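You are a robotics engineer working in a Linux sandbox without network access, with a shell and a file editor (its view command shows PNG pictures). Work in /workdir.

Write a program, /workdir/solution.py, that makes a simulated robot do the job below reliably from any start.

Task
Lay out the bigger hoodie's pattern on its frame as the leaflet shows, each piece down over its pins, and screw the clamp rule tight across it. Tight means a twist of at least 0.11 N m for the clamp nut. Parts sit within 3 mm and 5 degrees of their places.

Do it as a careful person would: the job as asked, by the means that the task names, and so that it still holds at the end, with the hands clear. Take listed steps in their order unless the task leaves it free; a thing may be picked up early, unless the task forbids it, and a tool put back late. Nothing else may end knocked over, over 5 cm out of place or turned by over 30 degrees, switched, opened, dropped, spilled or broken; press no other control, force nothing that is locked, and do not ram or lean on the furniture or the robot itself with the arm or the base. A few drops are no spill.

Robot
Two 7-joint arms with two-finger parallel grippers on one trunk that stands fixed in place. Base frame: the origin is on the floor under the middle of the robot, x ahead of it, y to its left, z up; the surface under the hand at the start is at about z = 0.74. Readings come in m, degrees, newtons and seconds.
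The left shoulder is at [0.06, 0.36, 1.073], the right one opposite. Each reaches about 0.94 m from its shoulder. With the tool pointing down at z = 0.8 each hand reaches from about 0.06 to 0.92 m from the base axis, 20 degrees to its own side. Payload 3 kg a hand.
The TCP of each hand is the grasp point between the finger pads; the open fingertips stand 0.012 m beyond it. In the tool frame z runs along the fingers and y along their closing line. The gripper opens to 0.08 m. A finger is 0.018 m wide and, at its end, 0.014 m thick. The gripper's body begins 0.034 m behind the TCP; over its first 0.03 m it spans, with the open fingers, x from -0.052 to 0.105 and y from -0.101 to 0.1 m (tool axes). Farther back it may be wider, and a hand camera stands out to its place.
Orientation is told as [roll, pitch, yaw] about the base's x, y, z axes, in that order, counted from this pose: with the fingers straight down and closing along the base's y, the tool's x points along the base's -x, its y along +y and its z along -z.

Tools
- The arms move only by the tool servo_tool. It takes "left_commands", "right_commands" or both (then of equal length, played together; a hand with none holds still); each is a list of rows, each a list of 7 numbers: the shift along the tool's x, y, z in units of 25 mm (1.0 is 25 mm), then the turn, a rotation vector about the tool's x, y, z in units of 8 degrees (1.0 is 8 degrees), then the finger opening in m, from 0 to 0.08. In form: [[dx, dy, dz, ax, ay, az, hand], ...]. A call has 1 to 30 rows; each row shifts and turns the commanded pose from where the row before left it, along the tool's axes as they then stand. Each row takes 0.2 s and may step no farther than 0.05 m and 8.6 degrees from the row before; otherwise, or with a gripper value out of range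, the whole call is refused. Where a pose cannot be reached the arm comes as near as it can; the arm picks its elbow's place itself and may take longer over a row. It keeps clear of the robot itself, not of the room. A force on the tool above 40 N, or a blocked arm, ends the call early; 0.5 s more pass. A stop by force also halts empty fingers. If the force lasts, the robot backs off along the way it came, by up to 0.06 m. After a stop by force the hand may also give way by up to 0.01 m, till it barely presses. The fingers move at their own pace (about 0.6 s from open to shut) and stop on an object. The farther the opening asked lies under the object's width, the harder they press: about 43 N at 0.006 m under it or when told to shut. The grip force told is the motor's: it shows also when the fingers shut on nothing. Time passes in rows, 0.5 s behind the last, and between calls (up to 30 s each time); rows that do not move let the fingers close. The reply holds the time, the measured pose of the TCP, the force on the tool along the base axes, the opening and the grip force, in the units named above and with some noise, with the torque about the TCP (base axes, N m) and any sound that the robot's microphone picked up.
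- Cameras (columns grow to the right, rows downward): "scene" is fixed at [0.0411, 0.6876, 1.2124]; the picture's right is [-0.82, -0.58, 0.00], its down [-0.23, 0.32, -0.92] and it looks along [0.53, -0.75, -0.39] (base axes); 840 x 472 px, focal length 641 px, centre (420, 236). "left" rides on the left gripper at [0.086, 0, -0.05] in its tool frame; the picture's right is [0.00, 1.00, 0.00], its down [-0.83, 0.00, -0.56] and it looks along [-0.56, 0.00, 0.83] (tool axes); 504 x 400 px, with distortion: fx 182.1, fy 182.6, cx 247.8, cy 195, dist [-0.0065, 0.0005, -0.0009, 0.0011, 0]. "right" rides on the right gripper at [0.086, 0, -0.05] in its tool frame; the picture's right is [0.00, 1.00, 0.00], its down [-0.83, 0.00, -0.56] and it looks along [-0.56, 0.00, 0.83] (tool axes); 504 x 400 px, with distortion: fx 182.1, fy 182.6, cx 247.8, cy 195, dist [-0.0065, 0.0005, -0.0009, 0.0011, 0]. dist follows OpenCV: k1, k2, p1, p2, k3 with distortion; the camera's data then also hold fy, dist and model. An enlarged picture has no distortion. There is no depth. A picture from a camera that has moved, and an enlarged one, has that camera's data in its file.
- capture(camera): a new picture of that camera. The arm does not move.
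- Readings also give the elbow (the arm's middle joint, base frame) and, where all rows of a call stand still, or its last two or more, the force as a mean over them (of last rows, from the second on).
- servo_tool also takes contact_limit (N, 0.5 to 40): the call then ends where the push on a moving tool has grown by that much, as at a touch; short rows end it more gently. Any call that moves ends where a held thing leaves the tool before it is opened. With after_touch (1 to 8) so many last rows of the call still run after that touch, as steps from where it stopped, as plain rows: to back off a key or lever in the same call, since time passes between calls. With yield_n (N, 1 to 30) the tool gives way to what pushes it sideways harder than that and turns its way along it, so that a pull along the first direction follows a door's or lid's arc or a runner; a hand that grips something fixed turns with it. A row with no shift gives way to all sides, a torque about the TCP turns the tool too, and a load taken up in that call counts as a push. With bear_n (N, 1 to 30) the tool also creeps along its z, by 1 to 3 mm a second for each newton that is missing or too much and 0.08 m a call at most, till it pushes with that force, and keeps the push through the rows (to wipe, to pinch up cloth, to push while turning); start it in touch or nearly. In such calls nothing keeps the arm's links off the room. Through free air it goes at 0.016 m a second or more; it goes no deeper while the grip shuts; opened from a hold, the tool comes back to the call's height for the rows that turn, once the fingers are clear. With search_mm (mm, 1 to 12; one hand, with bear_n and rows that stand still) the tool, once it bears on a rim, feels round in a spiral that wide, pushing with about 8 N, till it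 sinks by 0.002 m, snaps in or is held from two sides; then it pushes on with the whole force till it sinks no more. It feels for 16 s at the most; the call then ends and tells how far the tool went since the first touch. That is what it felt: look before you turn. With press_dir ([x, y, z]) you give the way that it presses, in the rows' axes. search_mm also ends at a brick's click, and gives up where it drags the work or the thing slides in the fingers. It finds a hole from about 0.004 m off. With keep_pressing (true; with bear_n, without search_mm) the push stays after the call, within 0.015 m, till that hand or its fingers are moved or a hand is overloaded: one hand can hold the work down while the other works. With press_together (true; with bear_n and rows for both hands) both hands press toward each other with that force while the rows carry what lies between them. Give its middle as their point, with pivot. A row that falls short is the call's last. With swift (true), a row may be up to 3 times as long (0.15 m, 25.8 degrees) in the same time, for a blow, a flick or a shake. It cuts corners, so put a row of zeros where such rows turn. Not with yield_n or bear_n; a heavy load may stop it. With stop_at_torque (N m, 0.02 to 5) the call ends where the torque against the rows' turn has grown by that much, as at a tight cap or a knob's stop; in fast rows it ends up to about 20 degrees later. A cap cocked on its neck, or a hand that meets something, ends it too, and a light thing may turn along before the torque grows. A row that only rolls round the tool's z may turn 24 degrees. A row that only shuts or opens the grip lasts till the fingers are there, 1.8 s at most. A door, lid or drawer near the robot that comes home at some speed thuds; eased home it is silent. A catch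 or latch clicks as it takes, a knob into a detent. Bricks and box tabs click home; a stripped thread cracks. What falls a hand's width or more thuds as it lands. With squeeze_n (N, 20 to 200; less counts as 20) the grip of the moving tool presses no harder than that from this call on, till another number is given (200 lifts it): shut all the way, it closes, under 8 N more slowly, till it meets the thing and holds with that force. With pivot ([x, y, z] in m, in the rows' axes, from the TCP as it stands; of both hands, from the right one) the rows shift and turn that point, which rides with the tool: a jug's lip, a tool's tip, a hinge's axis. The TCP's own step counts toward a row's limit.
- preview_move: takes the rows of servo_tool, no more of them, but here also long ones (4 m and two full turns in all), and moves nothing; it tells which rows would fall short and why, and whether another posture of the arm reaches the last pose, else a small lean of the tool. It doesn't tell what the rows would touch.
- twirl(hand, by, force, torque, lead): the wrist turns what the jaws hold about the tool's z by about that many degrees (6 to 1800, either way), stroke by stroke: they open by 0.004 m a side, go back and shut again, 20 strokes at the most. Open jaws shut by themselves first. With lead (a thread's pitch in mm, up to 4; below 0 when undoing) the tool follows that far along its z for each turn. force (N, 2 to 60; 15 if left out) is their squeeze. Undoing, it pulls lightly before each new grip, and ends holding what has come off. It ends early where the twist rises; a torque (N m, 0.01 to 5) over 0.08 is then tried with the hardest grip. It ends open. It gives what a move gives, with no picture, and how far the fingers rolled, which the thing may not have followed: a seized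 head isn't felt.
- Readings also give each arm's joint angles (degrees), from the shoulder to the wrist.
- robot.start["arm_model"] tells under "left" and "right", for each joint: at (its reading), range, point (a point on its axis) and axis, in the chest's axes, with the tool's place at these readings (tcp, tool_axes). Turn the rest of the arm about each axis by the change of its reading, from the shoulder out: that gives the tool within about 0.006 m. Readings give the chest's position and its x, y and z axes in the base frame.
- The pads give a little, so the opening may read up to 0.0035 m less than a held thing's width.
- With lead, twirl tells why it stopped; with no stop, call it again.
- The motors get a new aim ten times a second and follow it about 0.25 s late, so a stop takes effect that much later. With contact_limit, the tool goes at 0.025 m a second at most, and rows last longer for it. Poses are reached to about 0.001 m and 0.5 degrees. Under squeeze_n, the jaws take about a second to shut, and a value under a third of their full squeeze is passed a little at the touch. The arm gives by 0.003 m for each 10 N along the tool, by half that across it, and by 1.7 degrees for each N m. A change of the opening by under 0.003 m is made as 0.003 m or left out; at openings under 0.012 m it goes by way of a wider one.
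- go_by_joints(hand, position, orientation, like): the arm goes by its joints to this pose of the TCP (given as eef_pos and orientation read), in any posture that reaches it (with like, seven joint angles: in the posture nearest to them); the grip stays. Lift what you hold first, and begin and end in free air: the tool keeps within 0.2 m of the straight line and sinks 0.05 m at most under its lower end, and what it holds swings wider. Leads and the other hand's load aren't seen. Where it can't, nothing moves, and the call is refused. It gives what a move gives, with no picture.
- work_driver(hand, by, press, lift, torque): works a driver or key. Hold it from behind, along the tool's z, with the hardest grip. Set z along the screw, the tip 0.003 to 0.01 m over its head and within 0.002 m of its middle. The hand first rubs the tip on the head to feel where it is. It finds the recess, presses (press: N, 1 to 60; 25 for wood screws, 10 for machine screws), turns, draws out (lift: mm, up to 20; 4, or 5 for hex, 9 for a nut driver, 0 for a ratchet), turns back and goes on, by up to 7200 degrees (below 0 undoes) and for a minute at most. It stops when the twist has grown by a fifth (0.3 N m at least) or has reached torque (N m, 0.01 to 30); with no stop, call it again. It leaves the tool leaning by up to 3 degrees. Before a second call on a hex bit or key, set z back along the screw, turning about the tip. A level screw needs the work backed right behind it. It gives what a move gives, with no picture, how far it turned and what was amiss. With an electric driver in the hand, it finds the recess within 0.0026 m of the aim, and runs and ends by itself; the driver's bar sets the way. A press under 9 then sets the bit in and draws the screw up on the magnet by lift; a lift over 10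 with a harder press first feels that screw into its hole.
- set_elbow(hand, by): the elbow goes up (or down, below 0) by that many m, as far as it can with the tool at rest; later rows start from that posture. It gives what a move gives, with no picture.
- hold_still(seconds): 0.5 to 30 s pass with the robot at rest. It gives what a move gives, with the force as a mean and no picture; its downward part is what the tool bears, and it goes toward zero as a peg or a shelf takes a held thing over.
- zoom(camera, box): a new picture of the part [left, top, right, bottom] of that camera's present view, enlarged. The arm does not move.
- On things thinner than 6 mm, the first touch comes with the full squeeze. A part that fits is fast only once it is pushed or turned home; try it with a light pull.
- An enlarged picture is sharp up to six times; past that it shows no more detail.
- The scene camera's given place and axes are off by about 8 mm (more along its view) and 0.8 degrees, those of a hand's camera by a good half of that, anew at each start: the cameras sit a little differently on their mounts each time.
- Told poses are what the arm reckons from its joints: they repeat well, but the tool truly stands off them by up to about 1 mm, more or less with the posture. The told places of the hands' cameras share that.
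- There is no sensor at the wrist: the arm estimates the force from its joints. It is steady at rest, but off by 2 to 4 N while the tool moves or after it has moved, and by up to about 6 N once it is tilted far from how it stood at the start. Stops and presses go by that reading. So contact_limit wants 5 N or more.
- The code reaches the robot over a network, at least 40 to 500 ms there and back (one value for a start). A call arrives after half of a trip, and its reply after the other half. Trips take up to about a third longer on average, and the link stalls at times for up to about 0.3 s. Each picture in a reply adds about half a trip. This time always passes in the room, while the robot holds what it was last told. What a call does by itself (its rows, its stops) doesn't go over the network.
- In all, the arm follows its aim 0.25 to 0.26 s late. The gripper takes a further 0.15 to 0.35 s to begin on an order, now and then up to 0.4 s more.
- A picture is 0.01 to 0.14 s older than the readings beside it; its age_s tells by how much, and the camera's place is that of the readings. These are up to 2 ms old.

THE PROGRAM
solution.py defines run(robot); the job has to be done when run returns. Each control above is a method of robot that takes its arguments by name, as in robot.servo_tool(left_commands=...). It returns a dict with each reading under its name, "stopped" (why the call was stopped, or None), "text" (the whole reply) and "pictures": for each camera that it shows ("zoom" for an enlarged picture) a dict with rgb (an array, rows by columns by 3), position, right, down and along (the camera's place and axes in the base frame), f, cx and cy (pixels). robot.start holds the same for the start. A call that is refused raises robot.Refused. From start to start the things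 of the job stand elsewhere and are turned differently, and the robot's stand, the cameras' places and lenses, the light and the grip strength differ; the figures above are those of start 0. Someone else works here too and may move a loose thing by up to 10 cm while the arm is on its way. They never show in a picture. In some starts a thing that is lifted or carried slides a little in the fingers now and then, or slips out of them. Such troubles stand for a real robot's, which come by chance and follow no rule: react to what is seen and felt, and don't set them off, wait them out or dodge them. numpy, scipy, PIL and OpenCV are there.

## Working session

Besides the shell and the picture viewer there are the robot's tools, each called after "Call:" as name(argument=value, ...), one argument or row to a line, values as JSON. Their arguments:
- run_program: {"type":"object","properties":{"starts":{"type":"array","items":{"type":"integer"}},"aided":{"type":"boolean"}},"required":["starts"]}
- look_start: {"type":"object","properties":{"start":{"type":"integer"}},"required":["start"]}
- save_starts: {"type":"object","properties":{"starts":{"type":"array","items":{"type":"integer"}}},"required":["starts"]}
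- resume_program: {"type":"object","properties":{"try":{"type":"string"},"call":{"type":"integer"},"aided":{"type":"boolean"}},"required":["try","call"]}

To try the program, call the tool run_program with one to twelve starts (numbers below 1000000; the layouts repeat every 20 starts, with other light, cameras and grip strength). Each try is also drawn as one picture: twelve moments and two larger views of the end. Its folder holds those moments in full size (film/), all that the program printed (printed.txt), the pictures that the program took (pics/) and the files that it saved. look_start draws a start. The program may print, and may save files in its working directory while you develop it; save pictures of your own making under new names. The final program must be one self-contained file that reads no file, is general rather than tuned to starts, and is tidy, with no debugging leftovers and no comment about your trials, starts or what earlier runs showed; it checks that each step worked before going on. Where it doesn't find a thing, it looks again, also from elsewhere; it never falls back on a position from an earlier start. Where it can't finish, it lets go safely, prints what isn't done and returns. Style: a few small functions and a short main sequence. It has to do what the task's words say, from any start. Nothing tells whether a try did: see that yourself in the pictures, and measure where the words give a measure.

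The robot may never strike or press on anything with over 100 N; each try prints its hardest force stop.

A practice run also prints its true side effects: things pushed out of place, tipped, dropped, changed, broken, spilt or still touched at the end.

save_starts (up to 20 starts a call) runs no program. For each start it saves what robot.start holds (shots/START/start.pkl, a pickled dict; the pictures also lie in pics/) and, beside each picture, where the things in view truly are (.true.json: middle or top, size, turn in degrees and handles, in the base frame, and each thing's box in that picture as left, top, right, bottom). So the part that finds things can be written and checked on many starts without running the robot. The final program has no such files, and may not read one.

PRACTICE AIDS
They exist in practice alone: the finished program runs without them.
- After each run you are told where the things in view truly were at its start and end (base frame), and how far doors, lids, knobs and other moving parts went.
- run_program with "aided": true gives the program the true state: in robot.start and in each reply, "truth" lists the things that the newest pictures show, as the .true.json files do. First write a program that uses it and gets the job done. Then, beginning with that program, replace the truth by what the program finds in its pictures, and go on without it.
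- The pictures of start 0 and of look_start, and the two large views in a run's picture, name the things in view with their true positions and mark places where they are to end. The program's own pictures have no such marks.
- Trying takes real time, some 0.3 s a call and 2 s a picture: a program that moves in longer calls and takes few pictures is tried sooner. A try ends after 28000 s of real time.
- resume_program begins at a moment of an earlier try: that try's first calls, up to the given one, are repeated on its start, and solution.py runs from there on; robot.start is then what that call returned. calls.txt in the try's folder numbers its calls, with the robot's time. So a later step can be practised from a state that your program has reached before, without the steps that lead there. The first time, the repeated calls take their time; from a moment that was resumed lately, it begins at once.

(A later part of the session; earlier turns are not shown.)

```bash
cd /workdir && cat dev/p1_models.py dev/p2_vision.py
```

```text
"""Lays the hoodie pattern out on its pin frame and screws the clamp rule down across it.

Everything is found by matching the edges of 3-D models to the pictures of the hand cameras.
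Poses are 4 x 4 matrices in m; the drawings below are in mm, in the frame's own axes: from the
middle of its top, x toward the leaflet, y to the left, z up.
"""
from contextlib import suppress
from dataclasses import dataclass
from functools import lru_cache
from itertools import product
from operator import itemgetter

import cv2
import numpy as np
from scipy.spatial import ConvexHull
from scipy.spatial.transform import Rotation

MM = 1e-3
TABLE_Z = 0.74
MAT, BOARD, PLATE, KNOB, PIN, STUD, RULE, COLLAR, NUT = np.array([8.5, 14, 5.65, 22.4, 9, 24.5, 6.3, 3, 14.05]) * MM
THREAD, PITCH = 6.4 * MM, 1 * MM                # how high above the rule a nut meets its thread, and its fall per turn
TIGHT = 0.18                                    # N m; the task asks for 0.11
TIP = 11 * MM                                   # fingertips beyond the TCP
HOVER = 36 * MM                                 # how far the hand stands off before and after a grip
LEAN = 65                                       # degrees by which the hand may lean

# name: outline, holes, knob; of mirrored pairs, the left one
PATTERN = {
    "hood gusset": ([(106, 10), (106, -10), (53, -10), (53, 10)], [(97, 0), (62, 0)], (79.5, 0)),
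    "neck insert": ([(52, 23), (52, -23), (9, -10), (9, 10)], [(44, 12), (44, -12)], (26, 0)),
    "centre strip": ([(8, 10), (8, -10), (-86, -10), (-86, 10)], [(-34, 0), (-76, 0)], (-55, 0)),
    "front": ([(8, 60), (8, 11), (-86, 11), (-86, 60)], [(-26, 49), (-74, 22)], (-48, 35)),
    "hood half": ([(106, 11), (103, 34), (90, 49), (70, 51), (53, 36), (53, 11)], [(91, 36), (62, 22)], (77, 27)),
    "yoke": ([(52, 24), (42, 60), (9, 60), (9, 11)], [(35, 51), (18, 25)], (33, 36)),
    "hem band": ([(-87, 82), (-87, -82), (-105, -82), (-105, 82)], [(-96, 62), (-96, -62)], (-96, 0)),
    "side panel": ([(8, 82), (8, 61), (-86, 61), (-86, 82)], [(-20, 71.5), (-72, 71.5)], (-46, 71.5)),
    "cuff": ([(-65, 123), (-65, 87), (-87, 87), (-87, 123)], [(-76, 117), (-76, 93)], (-76, 105)),
    "sleeve": ([(22, 126), (34, 83), (-14, 83), (-64, 91.5), (-64, 119)], [(20, 98), (-51, 105)], (-28, 104)),
}
STUDS = [(-1, 140), (-1, -140)]


class Stuck(Exception):
    """The job can't go on."""


# ---------------------------------------------------------------- poses and solids

def pose(position=(0, 0, 0), angles=(0, 0, 0)):
    T = np.eye(4)
    T[:3, :3], T[:3, 3] = Rotation.from_euler("xyz", angles, degrees=True).as_matrix(), position
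    return T


DOWN = pose(angles=(0, 180, 0))                 # the tool's axes at orientation 0, 0, 0
inv, first, second = np.linalg.inv, itemgetter(0), itemgetter(1)


def twist(x):
    T = np.eye(4)
    T[:3, :3], T[:3, 3] = Rotation.from_rotvec(x[3:]).as_matrix(), x[:3]
    return T


def untwist(T):
    return np.r_[T[:3, 3], Rotation.from_matrix(T[:3, :3]).as_rotvec()]


def carry(T, points):
    return points @ T[:3, :3].T + T[:3, 3]


def raised(T, by):
    return pose((0, 0, by)) @ T


def lowest(T, points):
    return carry(T, points)[:, 2].min()


def tilt_of(T):
    return np.degrees(np.arccos(np.clip(T[2, 2], -1, 1)))


def yaw_of(T):
    return np.degrees(np.arctan2(T[1, 0], T[0, 0]))


def within(A, B, mm, degrees):
    miss = untwist(inv(A) @ B)
    return np.linalg.norm(miss[:3]) < mm * MM and np.linalg.norm(miss[3:]) < np.radians(degrees)


def layer(outline, z):
    return np.column_stack([np.array(outline) * MM, np.full(len(outline), z)])


def rectangle(x, y):
    return [(x, y), (x, -y), (-x, -y), (-x, y)]


def block(xs, ys, zs):
    return np.array([(x, y, z) for x in xs for y in ys for z in zs]) * MM


def lathe(middle, *profile, sides=24):
    """Points of a round solid, from its (radius in mm, height in m) pairs."""
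    a = np.arange(sides) * 2 * np.pi / sides
    return np.vstack([layer(middle + r * np.column_stack([np.cos(a), np.sin(a)]), z) for r, z in profile])


class Solid:
    """A convex body: its corners, and its planes, all of which give a negative distance inside."""

    def __init__(self, points, planes=None):
        self.points, self.middle = points, points.mean(0)
        self.planes = np.unique(ConvexHull(points).equations.round(7), axis=0) if planes is None else planes
        self.radius = np.linalg.norm(points - self.middle, axis=1).max()

    def distances(self, points):
        return points @ self.planes[:, :3].T + self.planes[:, 3]

    def gap(self, other):
        return max(self.distances(other.points).min(0).max(), other.distances(self.points).min(0).max())


def placed(T, solids):
    back = inv(T)
    return [Solid(carry(T, solid.points), solid.planes @ back) for solid in solids]


def prism(outline, bottom, top):
    return Solid(np.vstack([layer(outline, bottom), layer(outline, top)]))


def hidden(eye, points, solids):
    """Which points a solid hides from the eye."""
    out = np.zeros(len(points), bool)
    for solid in solids:
        a, b = solid.distances(eye) + 0.3 * MM, solid.distances(points) + 0.3 * MM
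        with np.errstate(all="ignore"):
            t = a / (a - b)
        out |= np.where(a > b, t, 0).max(1, initial=0) < np.where(a < b, t, 1).min(1, initial=1)
    return out


def gaps(solids, obstacles):
    """The gaps between the solids and those obstacles that are near them."""
    middles, radii = np.array([o.middle for o in obstacles]), np.array([o.radius for o in obstacles])
    return np.array([1.0] + [solid.gap(obstacles[i]) for solid in solids for i in np.flatnonzero(
        np.linalg.norm(middles - solid.middle, axis=1) < radii + solid.radius + 10 * MM)])


# ---------------------------------------------------------------- the kit

@dataclass
class Hold:
    """A place where the fingers can shut on a part."""
    T: np.ndarray                               # its middle in the part's axes, with y along the closing line
    width: float
    step: int                                   # degrees between the closing lines that suit it


class Model:
    """A part of the kit, with its origin in its underside, below its handle."""

    def __init__(self, name, shapes, solids, face=0.0, symmetry=360, holds=()):
        self.name, self.solids = name, solids
        self.shapes = shapes                    # convex point sets whose outlines show as edges, the two faces first
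        self.face = face                        # height of the upper face
        self.symmetry = symmetry                # degrees after which it looks the same
        self.holds = holds                      # the handle, then those for when it lies overturned
        self.points = np.vstack([solid.points for solid in solids])
        self.radius = np.linalg.norm(self.points[:, :2], axis=1).max()


def twins(model, T):
    """The poses in which a part looks as it does in this one."""
    return [T @ pose(angles=(0, 0, yaw)) for yaw in range(0, 360, model.symmetry)]


def plate(name, outline, holes, bore, thick, handle, *rest):
    faces = [layer(outline, z) for z in (thick, 0)]
    rims = [lathe(hole, (bore, z)) for z in (thick, 0) for hole in holes]
    return Model(name, faces + rims + [handle], [prism(outline, 0, thick), Solid(handle)], thick, *rest)


def face_holds(outline, thick, aside):
    """Holds on the faces of a plate that stands on edge: just inside each edge, so many mm aside from the handle."""
    spots = []
    for a, b in zip(outline, np.roll(outline, 1, axis=0)):
        along = (b - a) / np.linalg.norm(b - a)
        foot = a - (a @ along) * along
        inside = foot * (1 - 2 / np.linalg.norm(foot))
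        spots += [inside + shift * along for shift in (-aside, aside) if a @ along - 2 < shift < b @ along + 2]
    return [Hold(pose(spot, (90, 0, 0)), thick, 180) for spot in layer(spots, thick / 2)]


def piece(name, side):
    outline, holes, _ = ((np.array(v) - PATTERN[name][2]) * (1, side) for v in PATTERN[name])
    knob = lathe((0, 0), (6.55, PLATE), (6.55, KNOB - 1.2 * MM), (5.85, KNOB))
    symmetry = 180 if name in ("hood gusset", "hem band", "cuff") else 360
    outline = outline - 0.1 * np.sign(outline - outline.mean(0))
    middle, size, yaw = cv2.minAreaRect((outline * MM).astype(np.float32))
    holds = [Hold(pose((0, 0, PIN + 8.5 * MM)), 13 * MM, 10)]
    holds += [Hold(pose((*middle, PLATE / 2), (0, 0, yaw + turn)) @ pose((share * length, 0, 0)), width, 180)
              for width, length, turn in zip(size, size[::-1], (90, 0)) if width < 0.06 for share in (0, -0.3, 0.3)]
    return plate(name, outline, holes, 3.05, PLATE, knob, symmetry, holds + face_holds(outline, PLATE, 19))


def frame_model():
    spots = {(x, y * side) for _, holes, _ in PATTERN.values() for x, y in holes for side in (1, -1)}
    pins = [lathe(spot, (2.47, 0), (2.47, PIN - 1.3 * MM), (1.45, PIN), sides=16) for spot in sorted(spots)]
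    studs = [lathe(spot, (2.95, 0), (2.95, STUD - 1.6 * MM), (1.95, STUD), sides=16) for spot in STUDS]
    board = rectangle(113.7, 154.7)
    rim = np.linspace(board, np.roll(board, 1, axis=0), 20, endpoint=False).reshape(-1, 2)
    return Model("frame", [layer(rim, 0)] + studs + pins, [prism(board, -BOARD, 0)]), [Solid(p) for p in studs + pins]


def rule_model():
    handle = np.vstack([layer(rectangle(6 - i, 22 - j), RULE + z * MM) for i, j, z in
                        [(1, 1, 0), (0, 1, 1), (1, 0, 1), (0, 1, 13), (1, 0, 13), (1, 1, 14)]])
    outline = np.array(rectangle(7, 149.7))
    holds = [Hold(pose((0, 0, RULE + z * MM)), 44 * MM, 180) for z in (8.5, 12)] + face_holds(outline, RULE, 34)
    return plate("clamp rule", outline, [(0, 140), (0, -140)], 3.75, RULE, handle, 180, holds)


def nut_model():
    rims = [lathe((0, 0), profile) for profile in [(11.1, NUT), (7.43, 0), (3.3, NUT), (3.3, 0)]]
    collar = lathe((0, 0), (7.43, 0), (7.43, COLLAR))
    body = lathe((0, 0), (11.1, COLLAR), (12.05, COLLAR + 1.15 * MM), (12.05, NUT - 1.15 * MM), (11.1, NUT))
    holds = [Hold(pose((0, 0, COLLAR + z * MM)), 24 * MM, 10) for z in (8, 1.5)]
    return Model("clamp nut", rims + [collar, body], [Solid(collar), Solid(body)], NUT, 30, holds)


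def leaflet_steps():
    """(model, seat on the frame) of every part, in the leaflet's order."""
    steps = []
    for name, (_, _, (x, y)) in PATTERN.items():
        for side in (1, -1) if y else (1,):
            alike = side < 0 and name in ("side panel", "cuff")
            steps.append((steps[-1][0] if alike else piece(name, side), pose((x * MM, y * side * MM, 0))))
    steps.append((CLAMP_RULE, pose((STUDS[0][0] * MM, 0, PLATE))))
    return steps + [(CLAMP_NUT, pose((x * MM, y * MM, PLATE + RULE + THREAD))) for x, y in STUDS]


(FRAME, POSTS), CLAMP_RULE, CLAMP_NUT = frame_model(), rule_model(), nut_model()
BARE_BOARD = Model("board", FRAME.shapes[:1], FRAME.solids)
STEPS = leaflet_steps()
LEAFLET = Solid(np.vstack([block((129, 330), (-216, 216), [-14]), block((289, 330), (-216, 216), [254])]))
CAMERA = Solid(block((68, 107), (-20, 20), (-46, -100)))


@lru_cache
def hand_solids(opening):
    """The fingers and the gripper's body in the tool's axes."""
    inner = opening / MM / 2
    fingers = [block((-x, x), s * (inner + np.array(ys)), zs) for s in (1, -1)
               for x, ys, zs in [(9.3, (0, 14.7), (-7, 11.2)), (11, (5, 26.5), (-38, -22))]]
    necks = [np.vstack([block((-10, 10), s * (inner + np.array(ys)), [z]) for ys, z in [((7, 14.7), -6), ((12, 26.5), -24)]])
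             for s in (1, -1)]
    body = np.vstack([block((-20, 20), (-102, 102), (-36, -110)), block((-31, 31), (-40, 40), (-36, -110))])
    return [Solid(points) for points in fingers + necks + [body, block((-53, -30), (-17, 17), (-46, -84))]]


# ---------------------------------------------------------------- seeing

def camera_pose(picture):
    axes = np.column_stack([picture["right"], picture["down"], picture["along"]])
    return twist(np.r_[picture["position"], Rotation.from_matrix(axes).as_rotvec()])


class View:
    """An enlarged picture, with the pose of its camera and the solids that stand in its way."""

    def __init__(self, picture, correction, blockers):
        self.T = camera_pose(picture) @ correction
        self.f, self.middle = picture["f"], np.array([picture["cx"], picture["cy"]]) - 0.5
        self.rgb, self.blockers = picture["rgb"], blockers
        self.colours = cv2.GaussianBlur(self.rgb.astype(np.float32) + 25, (0, 0), 0.8)
        self.unexplained = np.pad(np.ones(np.array(self.rgb.shape[:2]) - 8, np.uint8), 4)

    def project(self, points):
        seen = (points - self.T[:3, 3]) @ self.T[:3, :3]
        return seen[..., :2] / np.maximum(seen[..., 2:], 4 * MM) * self.f + self.middle

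    def covers(self, pixels):
        return ((pixels > 3) & (pixels < np.array(self.rgb.shape[1::-1]) - 4)).all(-1)

    def pixels_per_mm(self, points):
        return self.f * MM / max(np.linalg.norm(points - self.T[:3, 3], axis=1).min(), 0.04)

    def slid(self, T, by):
        """A pose raised along the line of sight."""
        ray = T[:3, 3] - self.T[:3, 3]
        return pose(ray * by / ray[2]) @ T

    def shows(self, T, expected, mm, degrees):
        """Whether a pose taken from this picture, which tells its distance poorly, is the expected one."""
        ray, miss = expected[:3, 3] - self.T[:3, 3], (T - expected)[:3, 3]
        return within(pose(-0.65 * ray * (miss @ ray) / (ray @ ray)) @ T, expected, mm, degrees)

    def hull(self, points):
        return cv2.convexHull(self.project(points).round().astype(np.int32))

    def contrast(self, points):
        """How much the colour inside a shape's outline differs from that around it."""
        inside = cv2.fillConvexPoly(np.zeros_like(self.unexplained), self.hull(points), 1)
        inner, outer = self.colours[inside > 0], self.colours[cv2.dilate(inside, np.ones((15, 15))) > inside]
        return np.abs(np.log(np.median(inner, 0) / np.median(outer, 0))).max() if len(outer) else 0

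    def explain(self, points, inside=False):
        """Keeps the outline of a known shape, or all of it, out of later searches."""
        hull = self.hull(points)
        cv2.polylines(self.unexplained, [hull], True, 0, int(3 * self.pixels_per_mm(points)) + 4)
        if inside:
            cv2.fillConvexPoly(self.unexplained, hull, 0)

    def from_above(self, middle, cells, cell):
        """The colours and the unexplained share on a level grid round the middle."""
        steps = (np.arange(cells) + 0.5 - cells / 2) * cell
        pixels = self.project(middle + np.dstack([*np.meshgrid(steps, steps), np.zeros((cells, cells))])).astype(np.float32)
        return (np.log(cv2.remap(self.colours, pixels, None, cv2.INTER_LINEAR, borderMode=cv2.BORDER_REPLICATE)),
                cv2.remap(self.unexplained, pixels, None, cv2.INTER_NEAREST))


def outlines(model, T, eye, project, spacing):
    """Points along the model's visible outlines, with their normals in the projection and their shapes' numbers."""
    rows = [np.zeros((0, 6))]
    for number, points in enumerate(model.shapes):
        flat = project(carry(T, points))
        ahead = np.flatnonzero(np.abs(flat).max(1) < 2000)
        if len(ahead) < 3:
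            continue
        a = ahead[cv2.convexHull(flat[ahead].astype(np.float32), returnPoints=False)[:, 0]]
        b = np.append(a[1:], a[0])
        side = flat[b] - flat[a]
        length = np.hypot(*side.T) + 1e-9
        ends = length.cumsum()
        along = (np.arange(count := min(max(int(ends[-1] / spacing), 6), 400)) + 0.5) * ends[-1] / count
        i = np.searchsorted(ends, along)
        share = ((ends[i] - along) / length[i])[:, None]
        rows.append(np.column_stack([points[a[i]] * share + points[b[i]] * (1 - share),
                                     side[i, ::-1] * (1, -1) / length[i, None], np.full(count, number)]))
    rows = np.vstack(rows)
    rows = rows[~hidden((eye - T[:3, 3]) @ T[:3, :3], rows[:, :3], model.solids)]
    return rows[:, :3], rows[:, 3:5], rows[:, 5].astype(int)


def nearest_edges(view, pixels, normals, reach, pale=False):
    """How far along each normal the likeliest edge lies, in pixels, and how clear it is (0 to 1).

    Of a pale thing, only edges count that are darker outside than inside."""
    offsets = np.arange(-reach - 1.5, reach + 1.6, 0.5)
    spots = (pixels[:, None] + offsets[:, None] * normals[:, None]).astype(np.float32)
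    profile = cv2.remap(view.colours, spots, None, cv2.INTER_LINEAR, borderMode=cv2.BORDER_REPLICATE)
    fall = (profile[:, :-4] - profile[:, 4:]) / profile.mean(1, keepdims=True) / 2
    slope = np.maximum(fall.min(2), 0) if pale else np.linalg.norm(fall, axis=2)
    offsets, before, here, after = offsets[3:-3], slope[:, :-2], slope[:, 1:-1], slope[:, 2:]
    merit = np.where((here >= before) & (here > after), np.minimum(here, 0.1 + here / 5), 0) * np.exp(-(offsets / reach) ** 2)
    best = np.arange(len(pixels)), merit.argmax(1)
    finer = (before[best] - after[best]) / (before[best] - 2 * here[best] + after[best] - 1e-9) / 4
    clarity = np.clip((here[best] - 0.02) / 0.03, 0, 1) * (merit[best] > 0)
    return offsets[best[1]] + np.clip(finer, -0.5, 0.5), clarity


def matches(model, T, view, reach):
    """Per visible outline point: the reach, the way to its edge, the edge's clarity, the shape's number and
    the slopes of the point's pixel by the pose of the model and by that of the camera."""
    points, normals, numbers = outlines(model, T, view.T[:3, 3], view.project, 4)
    pixels = view.project(carry(T, points))
    keep = view.covers(pixels)
    keep[keep] = ~hidden(view.T[:3, 3], carry(T, points[keep]), view.blockers)
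    # An edge of the far face would be mistaken for the near face's, where the side between them looks narrow.
    relative, opposite = inv(view.T) @ T, points * (1, 1, -1) + (0, 0, model.face)
    far = (numbers < 2) & ((opposite - points)[:, 2] * (inv(relative)[2, 3] - model.face / 2) > 0) & (model.face > 0)
    keep &= ~far | (np.abs(((view.project(carry(T, opposite)) - pixels) * normals).sum(1)) > 2 * reach + 1)
    if not keep.any():
        return np.zeros((0, 16))
    points, normals = points[keep], normals[keep]
    seen = carry(relative, points)
    depth = np.maximum(seen[:, 2:], 0.01)
    push = np.column_stack([normals, -(normals * seen[:, :2] / depth).sum(1)]) * view.f / depth
    own = push @ relative[:3, :3]
    miss, clarity = nearest_edges(view, pixels[keep], normals, reach, pale=model is BARE_BOARD)
    return np.column_stack([np.full(len(points), reach), miss, clarity, numbers[keep],
                            own, np.cross(points, own), -push, -np.cross(seen, push)])


def fit(model, guess, views, doubt, reach_mm=2.5, camera_doubt=(1e-4, 1e-4)):
    """Draws the model onto the edges within reach of it; gives its pose and the share of its outline that was found.

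    doubt is that about the guess, in mm and degrees, for all of the model's axes or for each. With
    camera_doubt, the camera's seat on the hand is fitted too, and the views are corrected.
    """
    units = np.repeat([MM, np.radians(1)], 3)
    prior = np.r_[np.repeat(doubt, 6 // len(doubt)) * units, np.repeat(camera_doubt, 3) * units] ** -2.0
    scales = np.array([view.pixels_per_mm(carry(guess, np.vstack(model.shapes))) for view in views])
    T, seat, finest = guess, np.eye(4), np.maximum(0.45 * scales, 2)
    for reaches in [*np.geomspace(np.maximum(reach_mm * scales, 5), finest, 7), finest]:
        rows = np.vstack([matches(model, T, view, reach) for view, reach in zip(views, reaches)])
        if len(rows) < 15:
            return guess, 0.0
        (reach, miss, clarity, numbers), slopes = rows[:, :4].T, rows[:, 4:]
        offset, step = np.r_[untwist(inv(guess) @ T), untwist(seat)], np.zeros(12)
        for _ in range(4):
            weights = clarity / (1 + ((miss - slopes @ step) / (0.25 * reach)) ** 2) / (0.25 * reach + 1) ** 2
            step = np.linalg.solve(slopes.T * weights @ slopes + np.diag(prior), slopes.T @ (weights * miss) - prior * offset)
        T, seat = T @ twist(step[:6]), seat @ twist(step[6:])
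        for view in views:
            view.T = view.T @ twist(step[6:])
    found = clarity * (np.abs(miss - slopes @ step) < reach / 2)
    weights = np.maximum(np.bincount(numbers.astype(int)), 8)[numbers.astype(int)] ** -0.5
    return T, float(found @ weights / weights.sum())


def best_fit(model, guesses, views, doubt, reaches=(2.5,)):
    return max((fit(model, guess, views, doubt, reach) for guess in guesses for reach in reaches), key=second)


def fit_either_way_up(model, guesses, views, doubt):
    """A nut looks much the same with its collar on top, and is then favoured, as half of the collar shows no edge."""
    flipped = [guess @ pose((0, 0, COLLAR + NUT), (180, 0, 0)) for guess in guesses if model is CLAMP_NUT]
    fits = [fit(model, guess, views, doubt) for guess in guesses + flipped]
    return fits[np.argmax([quality * (1.3 if T[2, 2] < -0.8 else 1) for T, quality in fits])]


def edge_maps(view, middle, cells, cell):
    """For eight directions, how clear an unexplained edge passes each cell of a level grid round the middle."""
    colours, unexplained = view.from_above(middle, 2 * cells, cell / 2)
    gx, gy = (cv2.Sobel(colours, cv2.CV_32F, *order) / 8 for order in ((1, 0), (0, 1)))
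    xx, yy, xy = (gx * gx).sum(2), (gy * gy).sum(2), (gx * gy).sum(2)
    strength = np.clip((np.sqrt(xx + yy) - 0.025) / 0.06, 0, 1) * unexplained
    angle = np.arctan2(2 * xy, xx - yy) / 2
    maps = [cv2.dilate(strength * np.square(np.cos(angle - k * np.pi / 8)) ** 4, np.ones((2, 2))) for k in range(8)]
    return [cv2.resize(m, (cells, cells), interpolation=cv2.INTER_AREA) for m in maps]


def clutter(view, middle, half, least, cell=2 * MM):
    """The places in a level square where unexplained edges run crosswise, strongest first."""
    span, margin = 2 * round(half / cell) + 1, 12
    dense = np.array([cv2.GaussianBlur(m, (0, 0), 10 * MM / cell) for m in edge_maps(view, middle, span + 2 * margin, cell)])
    crosswise = np.sqrt(dense[:4] * dense[4:]).mean(0)
    peaks = (crosswise * (crosswise == cv2.dilate(crosswise, np.ones((13, 13)))))[margin:-margin, margin:-margin]
    return [middle + np.array([x - span // 2, y - span // 2, 0]) * cell
            for y, x in sorted(zip(*np.nonzero(peaks > least)), key=lambda spot: -peaks[spot])]


def search(model, view, middle, half, turns, cell=2 * MM):
    """Slides the model, in each of the turns, over a level square; gives the best (score, pose) of each, best first."""
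    eye, span, margin = view.T[:3, 3], 2 * round(half / cell) + 1, round(model.radius * 1.3 / cell) + 16
    maps = [m - 0.6 * cv2.blur(m, (7, 7)) for m in edge_maps(view, middle + (0, 0, model.face), span + 2 * margin, cell)]
    level = middle[2] + model.face

    def on_grid(points):
        return (eye + (points - eye) * ((level - eye[2]) / (points[:, 2:] - eye[2])) - middle)[:, :2] / cell

    found = []
    for turn in turns:
        T = raised(turn, -lowest(turn, model.points) * (model is not FRAME))
        T[:3, 3] += middle
        points, normals, _ = outlines(model, T, eye, on_grid, 2 + model.radius / cell / 12)
        spots = np.clip(on_grid(carry(T, points)).round().astype(int) + margin, 0, 2 * margin)
        directions = (np.arctan2(normals[:, 1], normals[:, 0]) * 8 / np.pi).round().astype(int) % 8
        total = np.zeros((span, span), np.float32)
        for (x, y), k in zip(spots.tolist(), directions.tolist()):
            total += maps[k][y:y + span, x:x + span]
        _, best, _, spot = cv2.minMaxLoc(total)
        T[:2, 3] += (np.array(spot) - span // 2) * cell
        found.append((best / len(spots), T))
    return sorted(found, key=first, reverse=True)


@lru_cache
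def turns_of(model, askew=False):
    """The ways in which a part may lie: flat or, if askew, propped up or tipped over."""
    ups = [np.array([0, 0, 1.0])]
    if askew:
        propped = [pose(angles=(tilt, 0, way))[:3, 2] for tilt in (20, 40, 60) for way in range(0, model.symmetry, 45)]
        for up in propped + list(-Solid(model.points).planes[:, :3]):
            if np.max(np.array(ups) @ up) < np.cos(np.radians(14)):
                ups.append(up)
    full = 360 if askew else model.symmetry
    count = int(np.ceil(np.radians(full) * model.radius / (3.2 * MM)))
    rests = [twist(np.r_[0, 0, 0, Rotation.align_vectors([[0, 0, 1]], [up])[0].as_rotvec()]) for up in ups]
    return [pose(angles=(0, 0, yaw)) @ rest for yaw in np.arange(count) * full / count for rest in rests]


def likeliest(models, view, place, askew):
    """The model that best explains the edges at a place, and the different poses in which it does, best first."""
    hits = []
    for model in models:
        found = search(model, view, place, min(model.radius * 0.9 + 0.01, 0.09), turns_of(model, askew))
        hits += [(score, model, T) for score, T in found[:300 if askew else 1] if score > 0.33]
    fits = [(quality, model, T) for model, start in distinct(hits, 14 if askew else 6)
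            for T, quality in [fit(model, start, [view], (8, 15), 4)] if quality > 0.55]
    best, winner, _ = max(fits, key=first, default=(0, None, None))
    good = [(quality, model, T) for quality, model, T in fits if model is winner and quality > best - 0.2]
    return winner, [T for _, T in distinct(good, 4)]


def distinct(candidates, count):
    """Of (score, model, pose), the best few models and poses that do not look alike."""
    kept = []
    for _, model, T in sorted(candidates, key=first, reverse=True):
        alike = (within(T, twin, 12, 17) for other, U in kept if other is model for twin in twins(model, U))
        if len(kept) < count and not any(alike):
            kept.append((model, T))
    return kept


def credit(model, T, views):
    """How well a pose is borne out: by its outline in every picture and by its colour in the first."""
    return min(fit(model, T, [view], (2, 2))[1] for view in views) + 0.4 * min(views[0].contrast(carry(T, model.points)), 0.5)


def patch(views, middle, colour, cell=2 * MM, cells=700):
    """The outline, in mm, of the largest level patch of a colour."""
    seen = np.zeros((cells, cells), np.uint8)
    for view in views:
        colours, unexplained = view.from_above(middle, cells, cell)
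        seen |= colour(*np.moveaxis(colours, 2, 0)) & unexplained
    seen = cv2.morphologyEx(seen, cv2.MORPH_OPEN, np.ones((3, 3)))
    contours, _ = cv2.findContours(seen, cv2.RETR_EXTERNAL, cv2.CHAIN_APPROX_SIMPLE)
    large = [contour[:, 0] for contour in contours if cv2.contourArea(contour) * cell ** 2 > 0.003]
    return ((cv2.convexHull(np.vstack(large))[:, 0] + 0.5 - cells / 2) * cell + middle[:2]) / MM if large else None
```

```bash
cd /workdir && cat dev/p3_arm.py dev/p4_bench.py
```

```text
# ---------------------------------------------------------------- moving

class Arm:
    """One arm with its gripper and its camera."""

    def __init__(self, robot, side):
        self.robot, self.side, self.sign = robot, side, 1 if side == "left" else -1
        self.bias = np.zeros(3)                 # from the told place of the tool to that which its camera's place gives
        self.note(robot.start)
        self.aim, self.opening, self.correction = self.T, 0.08, np.eye(4)
        self.load, self.held = None, None       # the part in the fingers, and its pose in the tool's axes
        self.span = 0.0                         # its width where it is held
        self.range = 0.0                        # its distance from the camera, as triangulated before the grip
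        self.shoulder = np.add(robot.start["chest position"], robot.start["arm_model"][side]["point"][0])
        self.rest = pose((0.42, 0.6 * self.sign, 1.05)) @ DOWN
        self.posture = list(robot.start[f"{side}_joint angles"])
        picture = robot.start["pictures"][side]
        self.lens = picture["f"], np.array([picture["cx"], picture["cy"]]), np.array(picture["rgb"].shape[1::-1])
        self.mount = inv(self.T) @ camera_pose(picture)

    def note(self, reply):
        self.told = pose(reply[f"{self.side}_eef_pos"], reply[f"{self.side}_orientation"]) @ DOWN
        self.T, self.width, self.reply = pose(self.bias) @ self.told, reply[f"{self.side}_gripper_width"], reply

    def angles(self, T):
        """Roll, pitch and yaw of a tool pose, the yaw counted so that the wrist never passes its stop."""
        roll, pitch, yaw = Rotation.from_matrix((T @ DOWN)[:3, :3]).as_euler("xyz", degrees=True)
        middle = -65 * self.sign
        return np.array([roll, pitch, (yaw - middle + 180) % 360 + middle - 180])

    def strain(self, T):
        """How awkward a tool pose is for this arm: rolled far round, stretched, folded up, near the other arm or leaning."""
        x, y, _ = carry(T, np.array([0, 0, -0.2])) - self.shoulder
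        a, b, c = carry(inv(T), self.shoulder)
        yaw, fold = self.angles(T)[2], np.hypot(np.hypot(a, b) - 0.088, c + 0.23)
        roll = (yaw - np.degrees(np.arctan2(y, x))) * self.sign
        limits = [np.hypot(x, y) / 0.85, 0.22 / fold, y / 0.66, 0.27 / np.hypot(x, y + 2 * self.shoulder[1])]
        return ((roll + 45) / 160) ** 12 + (yaw / 500) ** 2 + np.power(limits, 8).sum() + (tilt_of(T @ DOWN) / 70) ** 2

    def rows(self, goals, step, turn=7.5):
        rows, last = [], self.aim
        for goal in goals:
            a, b = (np.r_[T[:3, 3], self.angles(T)] for T in (last, goal))
            count = int(np.ceil(max(np.linalg.norm((b - a)[:3]) / step, np.linalg.norm((b - a)[3:]) / turn) - 1e-6))
            for x in np.linspace(a, b, count + 1)[1:]:
                T = pose(x[:3], x[3:]) @ DOWN
                rows.append([*(untwist(inv(last) @ T) / np.repeat([0.025, np.radians(8)], 3)).tolist(), self.opening])
                last = T
        return rows + [[0] * 6 + [self.opening]]

    def reaches(self, goals):
        return "fall short" not in self.robot.preview_move(**{f"{self.side}_commands": self.rows(goals, 0.2, 40)})["text"]

    def play(self, rows, **options):
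        self.note(self.robot.servo_tool(**{f"{self.side}_commands": rows}, **options))
        return not self.reply["stopped"]

    def move(self, *goals, step=0.04, **options):
        """Goes straight through the goals; tells whether it arrived."""
        rows = self.rows(goals, step)
        arrived = all(self.play(rows[i:i + 30], **options) for i in range(0, len(rows), 30))
        self.aim = goals[-1] if arrived and within(self.told, goals[-1], 2.5, 1.5) else self.told
        arrived = arrived and within(self.told, goals[-1], 8, 4)
        if not arrived: log('move failed', self.side, bool(self.reply['stopped']), untwist(inv(goals[-1]) @ self.T) * UNITS, self.reply[self.side + '_joint angles'])
        return arrived

    def settle(self, goal, **options):
        """Goes to a pose nearby and takes out the error that friction leaves."""
        for _ in range(5):
            miss = np.abs(untwist(inv(goal) @ self.T))
            if (miss < np.r_[0.35 * MM, 0.35 * MM, 0.7 * MM, np.radians([0.5, 0.5, 0.25])]).all():
                break
            if not self.move(self.aim @ inv(self.T) @ goal, step=0.01, **options):
                break

    def unwind(self):
        """Goes to rest by the joints, high above the bench, and so gets back the posture of the start."""
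        for _ in range(4):
            if self.move(raised(self.aim, max(self.rest[2, 3] - self.aim[2, 3], 0))):
                break
            self.move(pose((self.rest - self.aim)[:3, 3] / 12) @ self.aim, contact_limit=10)
        if self.told[2, 3] > TABLE_Z + 0.15:
            with suppress(self.robot.Refused):
                place = self.rest[:3, 3].tolist()
                self.note(self.robot.go_by_joints(hand=self.side, position=place, orientation=[0, 0, 0], like=self.posture))
                self.aim = self.told
        log('  unwound', self.side, self.reply[self.side + '_joint angles'], self.told[:3, 3] / MM)

    def feel_down(self):
        """Bears down on the load and feels round for the pins."""
        self.play(self.rows([], 1) * 5, bear_n=12, search_mm=2.5)
        log('  felt', str(self.reply['stopped']), self.reply['time_s'], untwist(inv(self.aim) @ self.told) * UNITS)
        self.aim = self.told

    def twirl(self, turns):
        """Screws on what is between the fingers and turns the wrist back; gives the turns made and whether it is tight."""
        before = self.reply[f"{self.side}_joint angles"][6]
        reply = self.robot.twirl(hand=self.side, by=360 * float(turns), torque=TIGHT, lead=PITCH / MM)
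        back = (reply[f"{self.side}_joint angles"][6] - before) * self.sign
        self.play([[0, 0, 0, 0, 0, back / 8 / 16, self.opening]] * 16)
        log('  twirl', turns, reply['fingers rolled'], reply['strokes'], reply['stopped'], back, untwist(inv(self.aim) @ self.told) * UNITS, reply['time_s'])
        self.aim = self.told
        return reply["fingers rolled"] / 360, "torque asked" in str(reply["stopped"])

    def set_opening(self, opening):
        self.opening = opening
        self.play(self.rows([], 1) * 4)

    def solids(self):
        return placed(self.T, hand_solids(round(self.width, 3)))

    def points(self):
        """The corners of the hand and its load, in the tool's axes."""
        load = [carry(self.held, self.load.model.points)] if self.load else []
        return np.vstack([solid.points for solid in hand_solids(self.opening) + [CAMERA]] + load)

    def look(self, middle, radius, blockers=()):
        """An enlarged picture of a level disc."""
        f, centre, size = self.lens
        seen = carry(inv(self.T @ self.mount), middle + lathe((0, 0), (radius / MM, -8 * MM), (radius / MM, 16 * MM)))
        pixels = np.clip(seen[:, :2] / np.maximum(seen[:, 2:], 0.01) * f + centre, 0, size)
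        extent = size * np.clip((np.ptp(pixels, axis=0) / size).max(), 1 / 6, 1)
        corner = np.clip((pixels.min(0) + pixels.max(0) - extent) / 2, 0, size - extent)
        picture = self.robot.zoom(camera=self.side, box=[int(v) for v in (*corner, *(corner + extent))])["pictures"]["zoom"]
        self.T = camera_pose(picture) @ inv(self.mount)
        self.bias = self.T[:3, 3] - self.told[:3, 3]
        return View(picture, self.correction, self.solids() + list(blockers))


# ---------------------------------------------------------------- knowing where things are

# per sweep over the bench: the least clutter that is looked into, the credit asked of a match, the camera's shift and yaw
SWEEPS = [(0.14, 0.86, (0, 0), 0), (0.13, 0.83, (-0.04, 0.03), 0), (0.09, 0.8, (0, -0.04), -35), (0.06, 0.76, (-0.05, 0), 35)]


@dataclass(eq=False)
class Part:
    model: Model
    T: np.ndarray                               # in the base frame; once laid, in the frame's axes

    def solids(self):
        return placed(self.T, self.model.solids)

    def explain(self, view):
        for shape in self.model.shapes:
            view.explain(carry(self.T, shape))


class Bench:
    """The two arms and what they have seen of the kit."""

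    def __init__(self, robot):
        self.robot, self.arms = robot, [Arm(robot, side) for side in ("left", "right")]
        self.frame = None                       # the frame's pose as last seen
        self.site = None                        # level axes where the frame first stood
        self.leaflet = None
        self.ground, self.cloth, self.loose, self.laid = [], [], [], []

    def on_frame(self):
        return [Part(part.model, self.frame @ part.T) for part in self.laid]

    def parts(self, but=None):
        return [Part(FRAME, self.frame)] + self.on_frame() + [part for part in self.loose if part is not but]

    def solids(self, but=None):
        return [solid for part in self.parts(but) for solid in part.solids()] + [self.leaflet]

    def obstacles(self, but=None):
        return self.solids(but) + placed(self.frame, POSTS) + self.ground

    def floors(self, points):
        """The heights of the mat or the table below the points."""
        below = points * (1, 1, 0) + (0, 0, TABLE_Z - 0.05)
        return np.max([solid.points[:, 2].max() * (solid.distances(below).max(1) < 0) for solid in self.ground], axis=0)

    def clearance(self, model, T):
        """How high above the mat or the table a part would be."""
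        return lowest(T, model.points) - self.floors(carry(T, model.points)).min()

    def route(self, arm, goal):
        """Up, back from the leaflet, across, and down again."""
        if self.site is None or within(arm.aim, goal, 15, 25):
            return [goal]
        top = max([self.frame[2, 3] + STUD] + [carry(part.T, part.model.points)[:, 2].max() for part in self.parts(arm.load)])
        above = [raised(T, max(top + 14 * MM - lowest(T, arm.points()), 0)) for T in (arm.aim, goal)]
        lane = [pose(-self.site[:3, 0] * max((inv(self.site) @ T)[0, 3], 0)) @ T for T in above]
        return [above[0], *lane, above[1], goal]

    def park(self, arm):
        if not (within(arm.aim, arm.rest, 20, 10) or arm.move(*self.route(arm, arm.rest))):
            arm.unwind()

    def reset(self, arm):
        self.park(arm)
        arm.unwind()

    def make_room(self, arm):
        self.park(self.arms[arm is self.arms[0]])

    def travel(self, arm, goal):
        self.make_room(arm)
        if within(arm.aim, goal, 0.1, 0.1) or arm.move(*self.route(arm, goal)):
            return True
        if arm.load or arm.reply["stopped"]:
            return False
        self.reset(arm)
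        return arm.move(*self.route(arm, goal))

    def station(self, arm, position, yaw=0):
        """Takes a hand to a place for a picture; near its shoulder it leans, so that the wrist stays farther out."""
        self.travel(arm, min((self.site @ pose(position, (0, lean, yaw)) @ DOWN for lean in (0, 15, 30)), key=arm.strain))

    def overlook(self, spot, shift=(0, 0), yaw=0):
        """Takes the nearer hand to where its camera looks down on a spot; gives that arm."""
        u, v, _ = carry(inv(self.site), spot)
        arm = self.arms[int(v < 0)]
        above = np.clip(round(u / 0.15) * 0.15 + 0.03, -0.12, 0.06), (0.3 if abs(v) > 0.13 else 0.1) * arm.sign
        self.station(arm, (*np.add(above, shift), 0.23), yaw * arm.sign)
        return arm

    def peer(self, arm, view, spot, radius):
        """A closer picture of a spot, from the other side than an earlier one."""
        u, v, z = carry(inv(self.site), spot)
        side = 1 if carry(inv(self.site), view.T[:3, 3])[1] < v else -1
        self.station(arm, (min(u + 0.02, 0.13), v + 0.06 * side, z + 0.13))
        return arm.look(spot, radius, [self.leaflet])

    def track_frame(self, arm, held=()):
        """Measures the frame anew, as it lies loose on the mat; tells whether it is about where it was."""
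        view = arm.look(self.frame[:3, 3], 0.16, [solid for part in self.on_frame() for solid in part.solids()] + list(held))
        level = pose(self.frame[:3, 3], (0, 0, yaw_of(self.frame)))
        guesses = [self.frame] + [fit(BARE_BOARD, level, [view], (3, 3, 3, 0.03, 0.03, 0.5), reach)[0] for reach in (6, 14)]
        T, quality = best_fit(FRAME, guesses, [view], (3, 1.5), [3])
        log('  frame', 1.0, quality, untwist(inv(self.frame) @ T) * UNITS)
        if quality > 0.55:
            self.frame = T
        return quality > 0.55

    def find_frame(self, arm):
        """Looks for the frame from high up."""
        for x, y in [(0.42, 0.1), (0.32, 0), (0.5, 0.2), (0.5, -0.1)]:
            self.travel(arm, pose((x, y * arm.sign, 1.05)) @ DOWN)
            middle = np.array([x + 0.15, 0, TABLE_Z + MAT + BOARD])
            turns = [pose(angles=(0, 0, yaw)) for yaw in range(-44, 45, 2)]
            _, self.frame = search(FRAME, arm.look(middle, 0.33), middle, 0.24, turns, 3 * MM)[0]
            if self.track_frame(arm):
                return
        raise Stuck("the frame is not to be seen")

    def calibrate(self, arm):
        """Finds how the camera sits on its hand, from five pictures of the bare frame."""
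        self.find_frame(arm)
        self.set_site()
        views = []
        for position, angles in [((-0.02, 0, 0.13), (0, 0, 0)), ((0, 0, 0.13), (0, 0, -80)), ((0, 0, 0.13), (0, 0, 50)),
                                 ((-0.06, 0, 0.11), (0, -25, 0)), ((-0.03, 0.08, 0.12), (-30, 0, 0))]:
            mirror = np.array([1, arm.sign, 1])
            self.travel(arm, self.site @ pose(position * mirror, angles * mirror * arm.sign) @ DOWN)
            views.append(arm.look(self.frame[:3, 3], 0.15))
        told = views[0].T
        _, guess = search(FRAME, views[0], self.frame[:3, 3], 0.02, [pose(angles=(0, 0, yaw_of(self.frame)))])[0]
        frame, _ = fit(FRAME, guess, views[:1], (15, 3), 8)
        frame, _ = fit(FRAME, frame, views, (15, 3), 10, (5, 1))
        self.frame, quality = fit(FRAME, frame, views, (15, 3), 3, (5, 1))
        log('calibrated', quality, self.frame[:3, 3] / MM, untwist(inv(told) @ views[0].T) * UNITS)
        if quality > 0.6:
            arm.correction = arm.correction @ inv(told) @ views[0].T
        return quality > 0.6

    def set_site(self):
        self.site = pose(self.frame[:3, 3], (0, 0, yaw_of(self.frame)))
        self.leaflet, = placed(self.site, [LEAFLET])

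    def map_ground(self):
        """Outlines the green mat, whose edge is a step, and the red cloth that lies beside it."""
        top, views = carry(self.site, np.array([0, 0, -BOARD])), []
        for u, v in [(0.15, -0.35), (-0.15, -0.35), (-0.15, 0.35), (0.15, 0.35)]:
            spot = carry(self.site, np.array([u, v, -BOARD]))
            views.append(self.overlook(spot).look(spot, 0.4, [self.leaflet]))
            for solid in views[-1].blockers:
                views[-1].explain(solid.points, inside=True)
        table = top[2] - MAT
        mat = patch(views, top, lambda r, g, b: (g - r > 0.2) & (g > b))
        cloth = patch(views, top - (0, 0, MAT), lambda r, g, b: (r - g > 0.4) & (r + b - 2 * g > 0.35))
        self.ground = [prism(rectangle(2000, 2000), table - 0.1, table)]
        if mat is not None:
            self.ground.append(prism(cv2.boxPoints(cv2.minAreaRect(mat.astype(np.float32))), table - 0.1, top[2]))
        if cloth is not None:
            self.cloth = [Solid(np.vstack([layer(cloth, table), layer((cloth + cloth.mean(0)) / 2, table + 0.06)]))]
        log('ground', [carry(inv(self.site), s.points).min(0) / MM for s in self.ground[1:] + self.cloth], [carry(inv(self.site), s.points).max(0) / MM for s in self.ground[1:] + self.cloth])

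    def survey(self):
        heights = []
        for arm in self.arms:
            if not any(self.calibrate(arm) for _ in range(3)):
                raise Stuck(f"the {arm.side} camera could not be calibrated")
            heights.append(self.frame[2, 3])
        # A camera's height on its hand is what the pictures tell least well, so the two hands meet halfway.
        for arm, height in zip(self.arms, heights):
            arm.correction = inv(arm.mount) @ raised(arm.mount @ arm.correction, height - np.mean(heights))
        self.frame = raised(self.frame, np.mean(heights) - heights[-1])
        self.set_site()
        self.map_ground()
        self.find([model for model, _ in STEPS])

    def look_for_new(self, arm, spot, radius):
        """A picture in which all that is known is left out of searches."""
        view = arm.look(spot, radius, [self.leaflet])
        for solid in view.blockers + self.cloth:
            view.explain(solid.points, inside=True)
        for part in self.parts():
            part.explain(view)
        return view

    def fits_in(self, model, T):
        """Whether a part could lie as it seems to: on something and not inside anything."""
        own = placed(T, model.solids)
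        things, ground, support = (gaps(own, solids) for solids in (self.solids(), self.ground, self.obstacles() + self.cloth))
        return things.min() > -4.5 * MM and ground.min() > -7 * MM and support.min() < 8 * MM

    def identify(self, arm, view, place, models, askew, demand):
        """Which of the models lies at a place, and how, as checked in a second picture; None if none does."""
        on_pins = view.slid(pose(place), self.frame[2, 3] + PIN - place[2])[:3, 3]
        if (np.abs(carry(inv(self.frame), on_pins)) < FRAME.points.max(0) + (0, 0, PIN + MM)).all():
            place = on_pins
        model, poses = likeliest(models, view, place, askew)
        if not poses:
            log('  junk', carry(inv(self.site), place) / MM)
            return None
        guesses = [[view.slid(T, place[2] - lowest(T, model.points) + rise * MM) for rise in (-12, -4, 4, 12, 20)] for T in poses]
        views = [self.peer(arm, view, guesses[0][1][:3, 3], model.radius + 0.02), view]
        poses = [best_fit(model, heights, views, (8, 15), (4, 10) if askew else [4])[0] for heights in guesses]
        poses += [fit(model, T @ pose(angles=(0, 0, 180)), views, (8, 15), 4)[0] for T in poses if model.symmetry == 360]
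        merit, T = max(((credit(model, T, views) - 0.25 * (not self.fits_in(model, T)), T) for T in poses), key=first)
        log('  seen', model.name, len(poses), float(merit), (inv(self.site) @ T)[:3, 3] / MM, tilt_of(T))
        return Part(model, fit_either_way_up(model, [T], views, (8, 15))[0]) if merit > demand else None

    def find(self, wanted, near=None):
        """Looks over the bench, tile by tile, then from other sides and less strictly, until the wanted parts are known."""
        tiles = [carry(self.site, np.array([u, v * side, -BOARD - MAT / 2]))
                 for side in (1, -1) for u in (-0.15, 0, 0.15)[::-side] for v in (0.06, 0.2, 0.34, 0.48)]
        if near is not None:
            tiles = [np.r_[near[:2], tiles[0][2]]] + sorted(tiles, key=lambda tile: np.linalg.norm(tile - near))
        for least, demand, shift, yaw in SWEEPS:
            for tile in tiles:
                arm = self.overlook(tile, shift, yaw)
                view, junk = self.look_for_new(arm, tile, 0.125), []
                while places := [p for p in clutter(view, tile, 0.085, least) if all(np.linalg.norm(p - q) > 0.02 for q in junk)]:
                    part = self.identify(arm, view, places[0], set(wanted), False, max(demand, 0.86))
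                    if not part and (any(shift) or len(wanted) < 4):
                        radius = max(0.09, *(model.radius + 0.03 for model in wanted))
                        other = self.look_for_new(self.overlook(tile, shift, yaw), places[0], radius)
                        part = self.identify(arm, other, places[0], set(wanted), True, demand)
                    if not part:
                        junk.append(places[0])
                        continue
                    self.loose.append(part)
                    part.explain(view)
                    wanted.remove(part.model)
                    if not wanted:
                        return
        raise Stuck("not to be seen: " + ", ".join(model.name for model in wanted))

    def find_again(self, part, around=0.0):
        """Forgets where a part and those around it were, and looks for them anew."""
        near = [other for other in self.loose if np.linalg.norm((other.T - part.T)[:2, 3]) <= around]
        self.loose = [other for other in self.loose if other not in near]
        self.find([other.model for other in near], part.T[:3, 3])

    def track(self, arm, part, earlier=None):
        """Measures a part that should be about where it was; gives the picture, or None if it is not there."""
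        model, turn = part.model, pose(-part.T[:3, 3]) @ part.T
        view = arm.look(part.T[:3, 3], model.radius + 0.025, self.solids(but=part) + placed(self.frame, POSTS))
        _, guess = search(model, view, np.r_[part.T[:2, 3], lowest(part.T, model.points)], 0.012,
                          [pose(angles=(0, 0, yaw)) @ turn for yaw in range(-6, 7, 2)])[0]
        T, quality = fit_either_way_up(model, [part.T, guess], [view], (4, 6))
        log('  track', quality, untwist(inv(part.T) @ T) * UNITS)
        if quality < 0.55:
            return None
        if earlier and view.shows(T, part.T, 2.5, 8):
            T, _ = fit(model, part.T, [view, earlier], (4, 6))
            log('  both ', _, untwist(inv(part.T) @ T) * UNITS)
        T = view.slid(T, max(-self.clearance(model, T) - 2 * MM, 0))
        part.T = T @ pose(angles=(0, 0, yaw_of(inv(T) @ part.T))) if model is CLAMP_NUT else T
        return view
```

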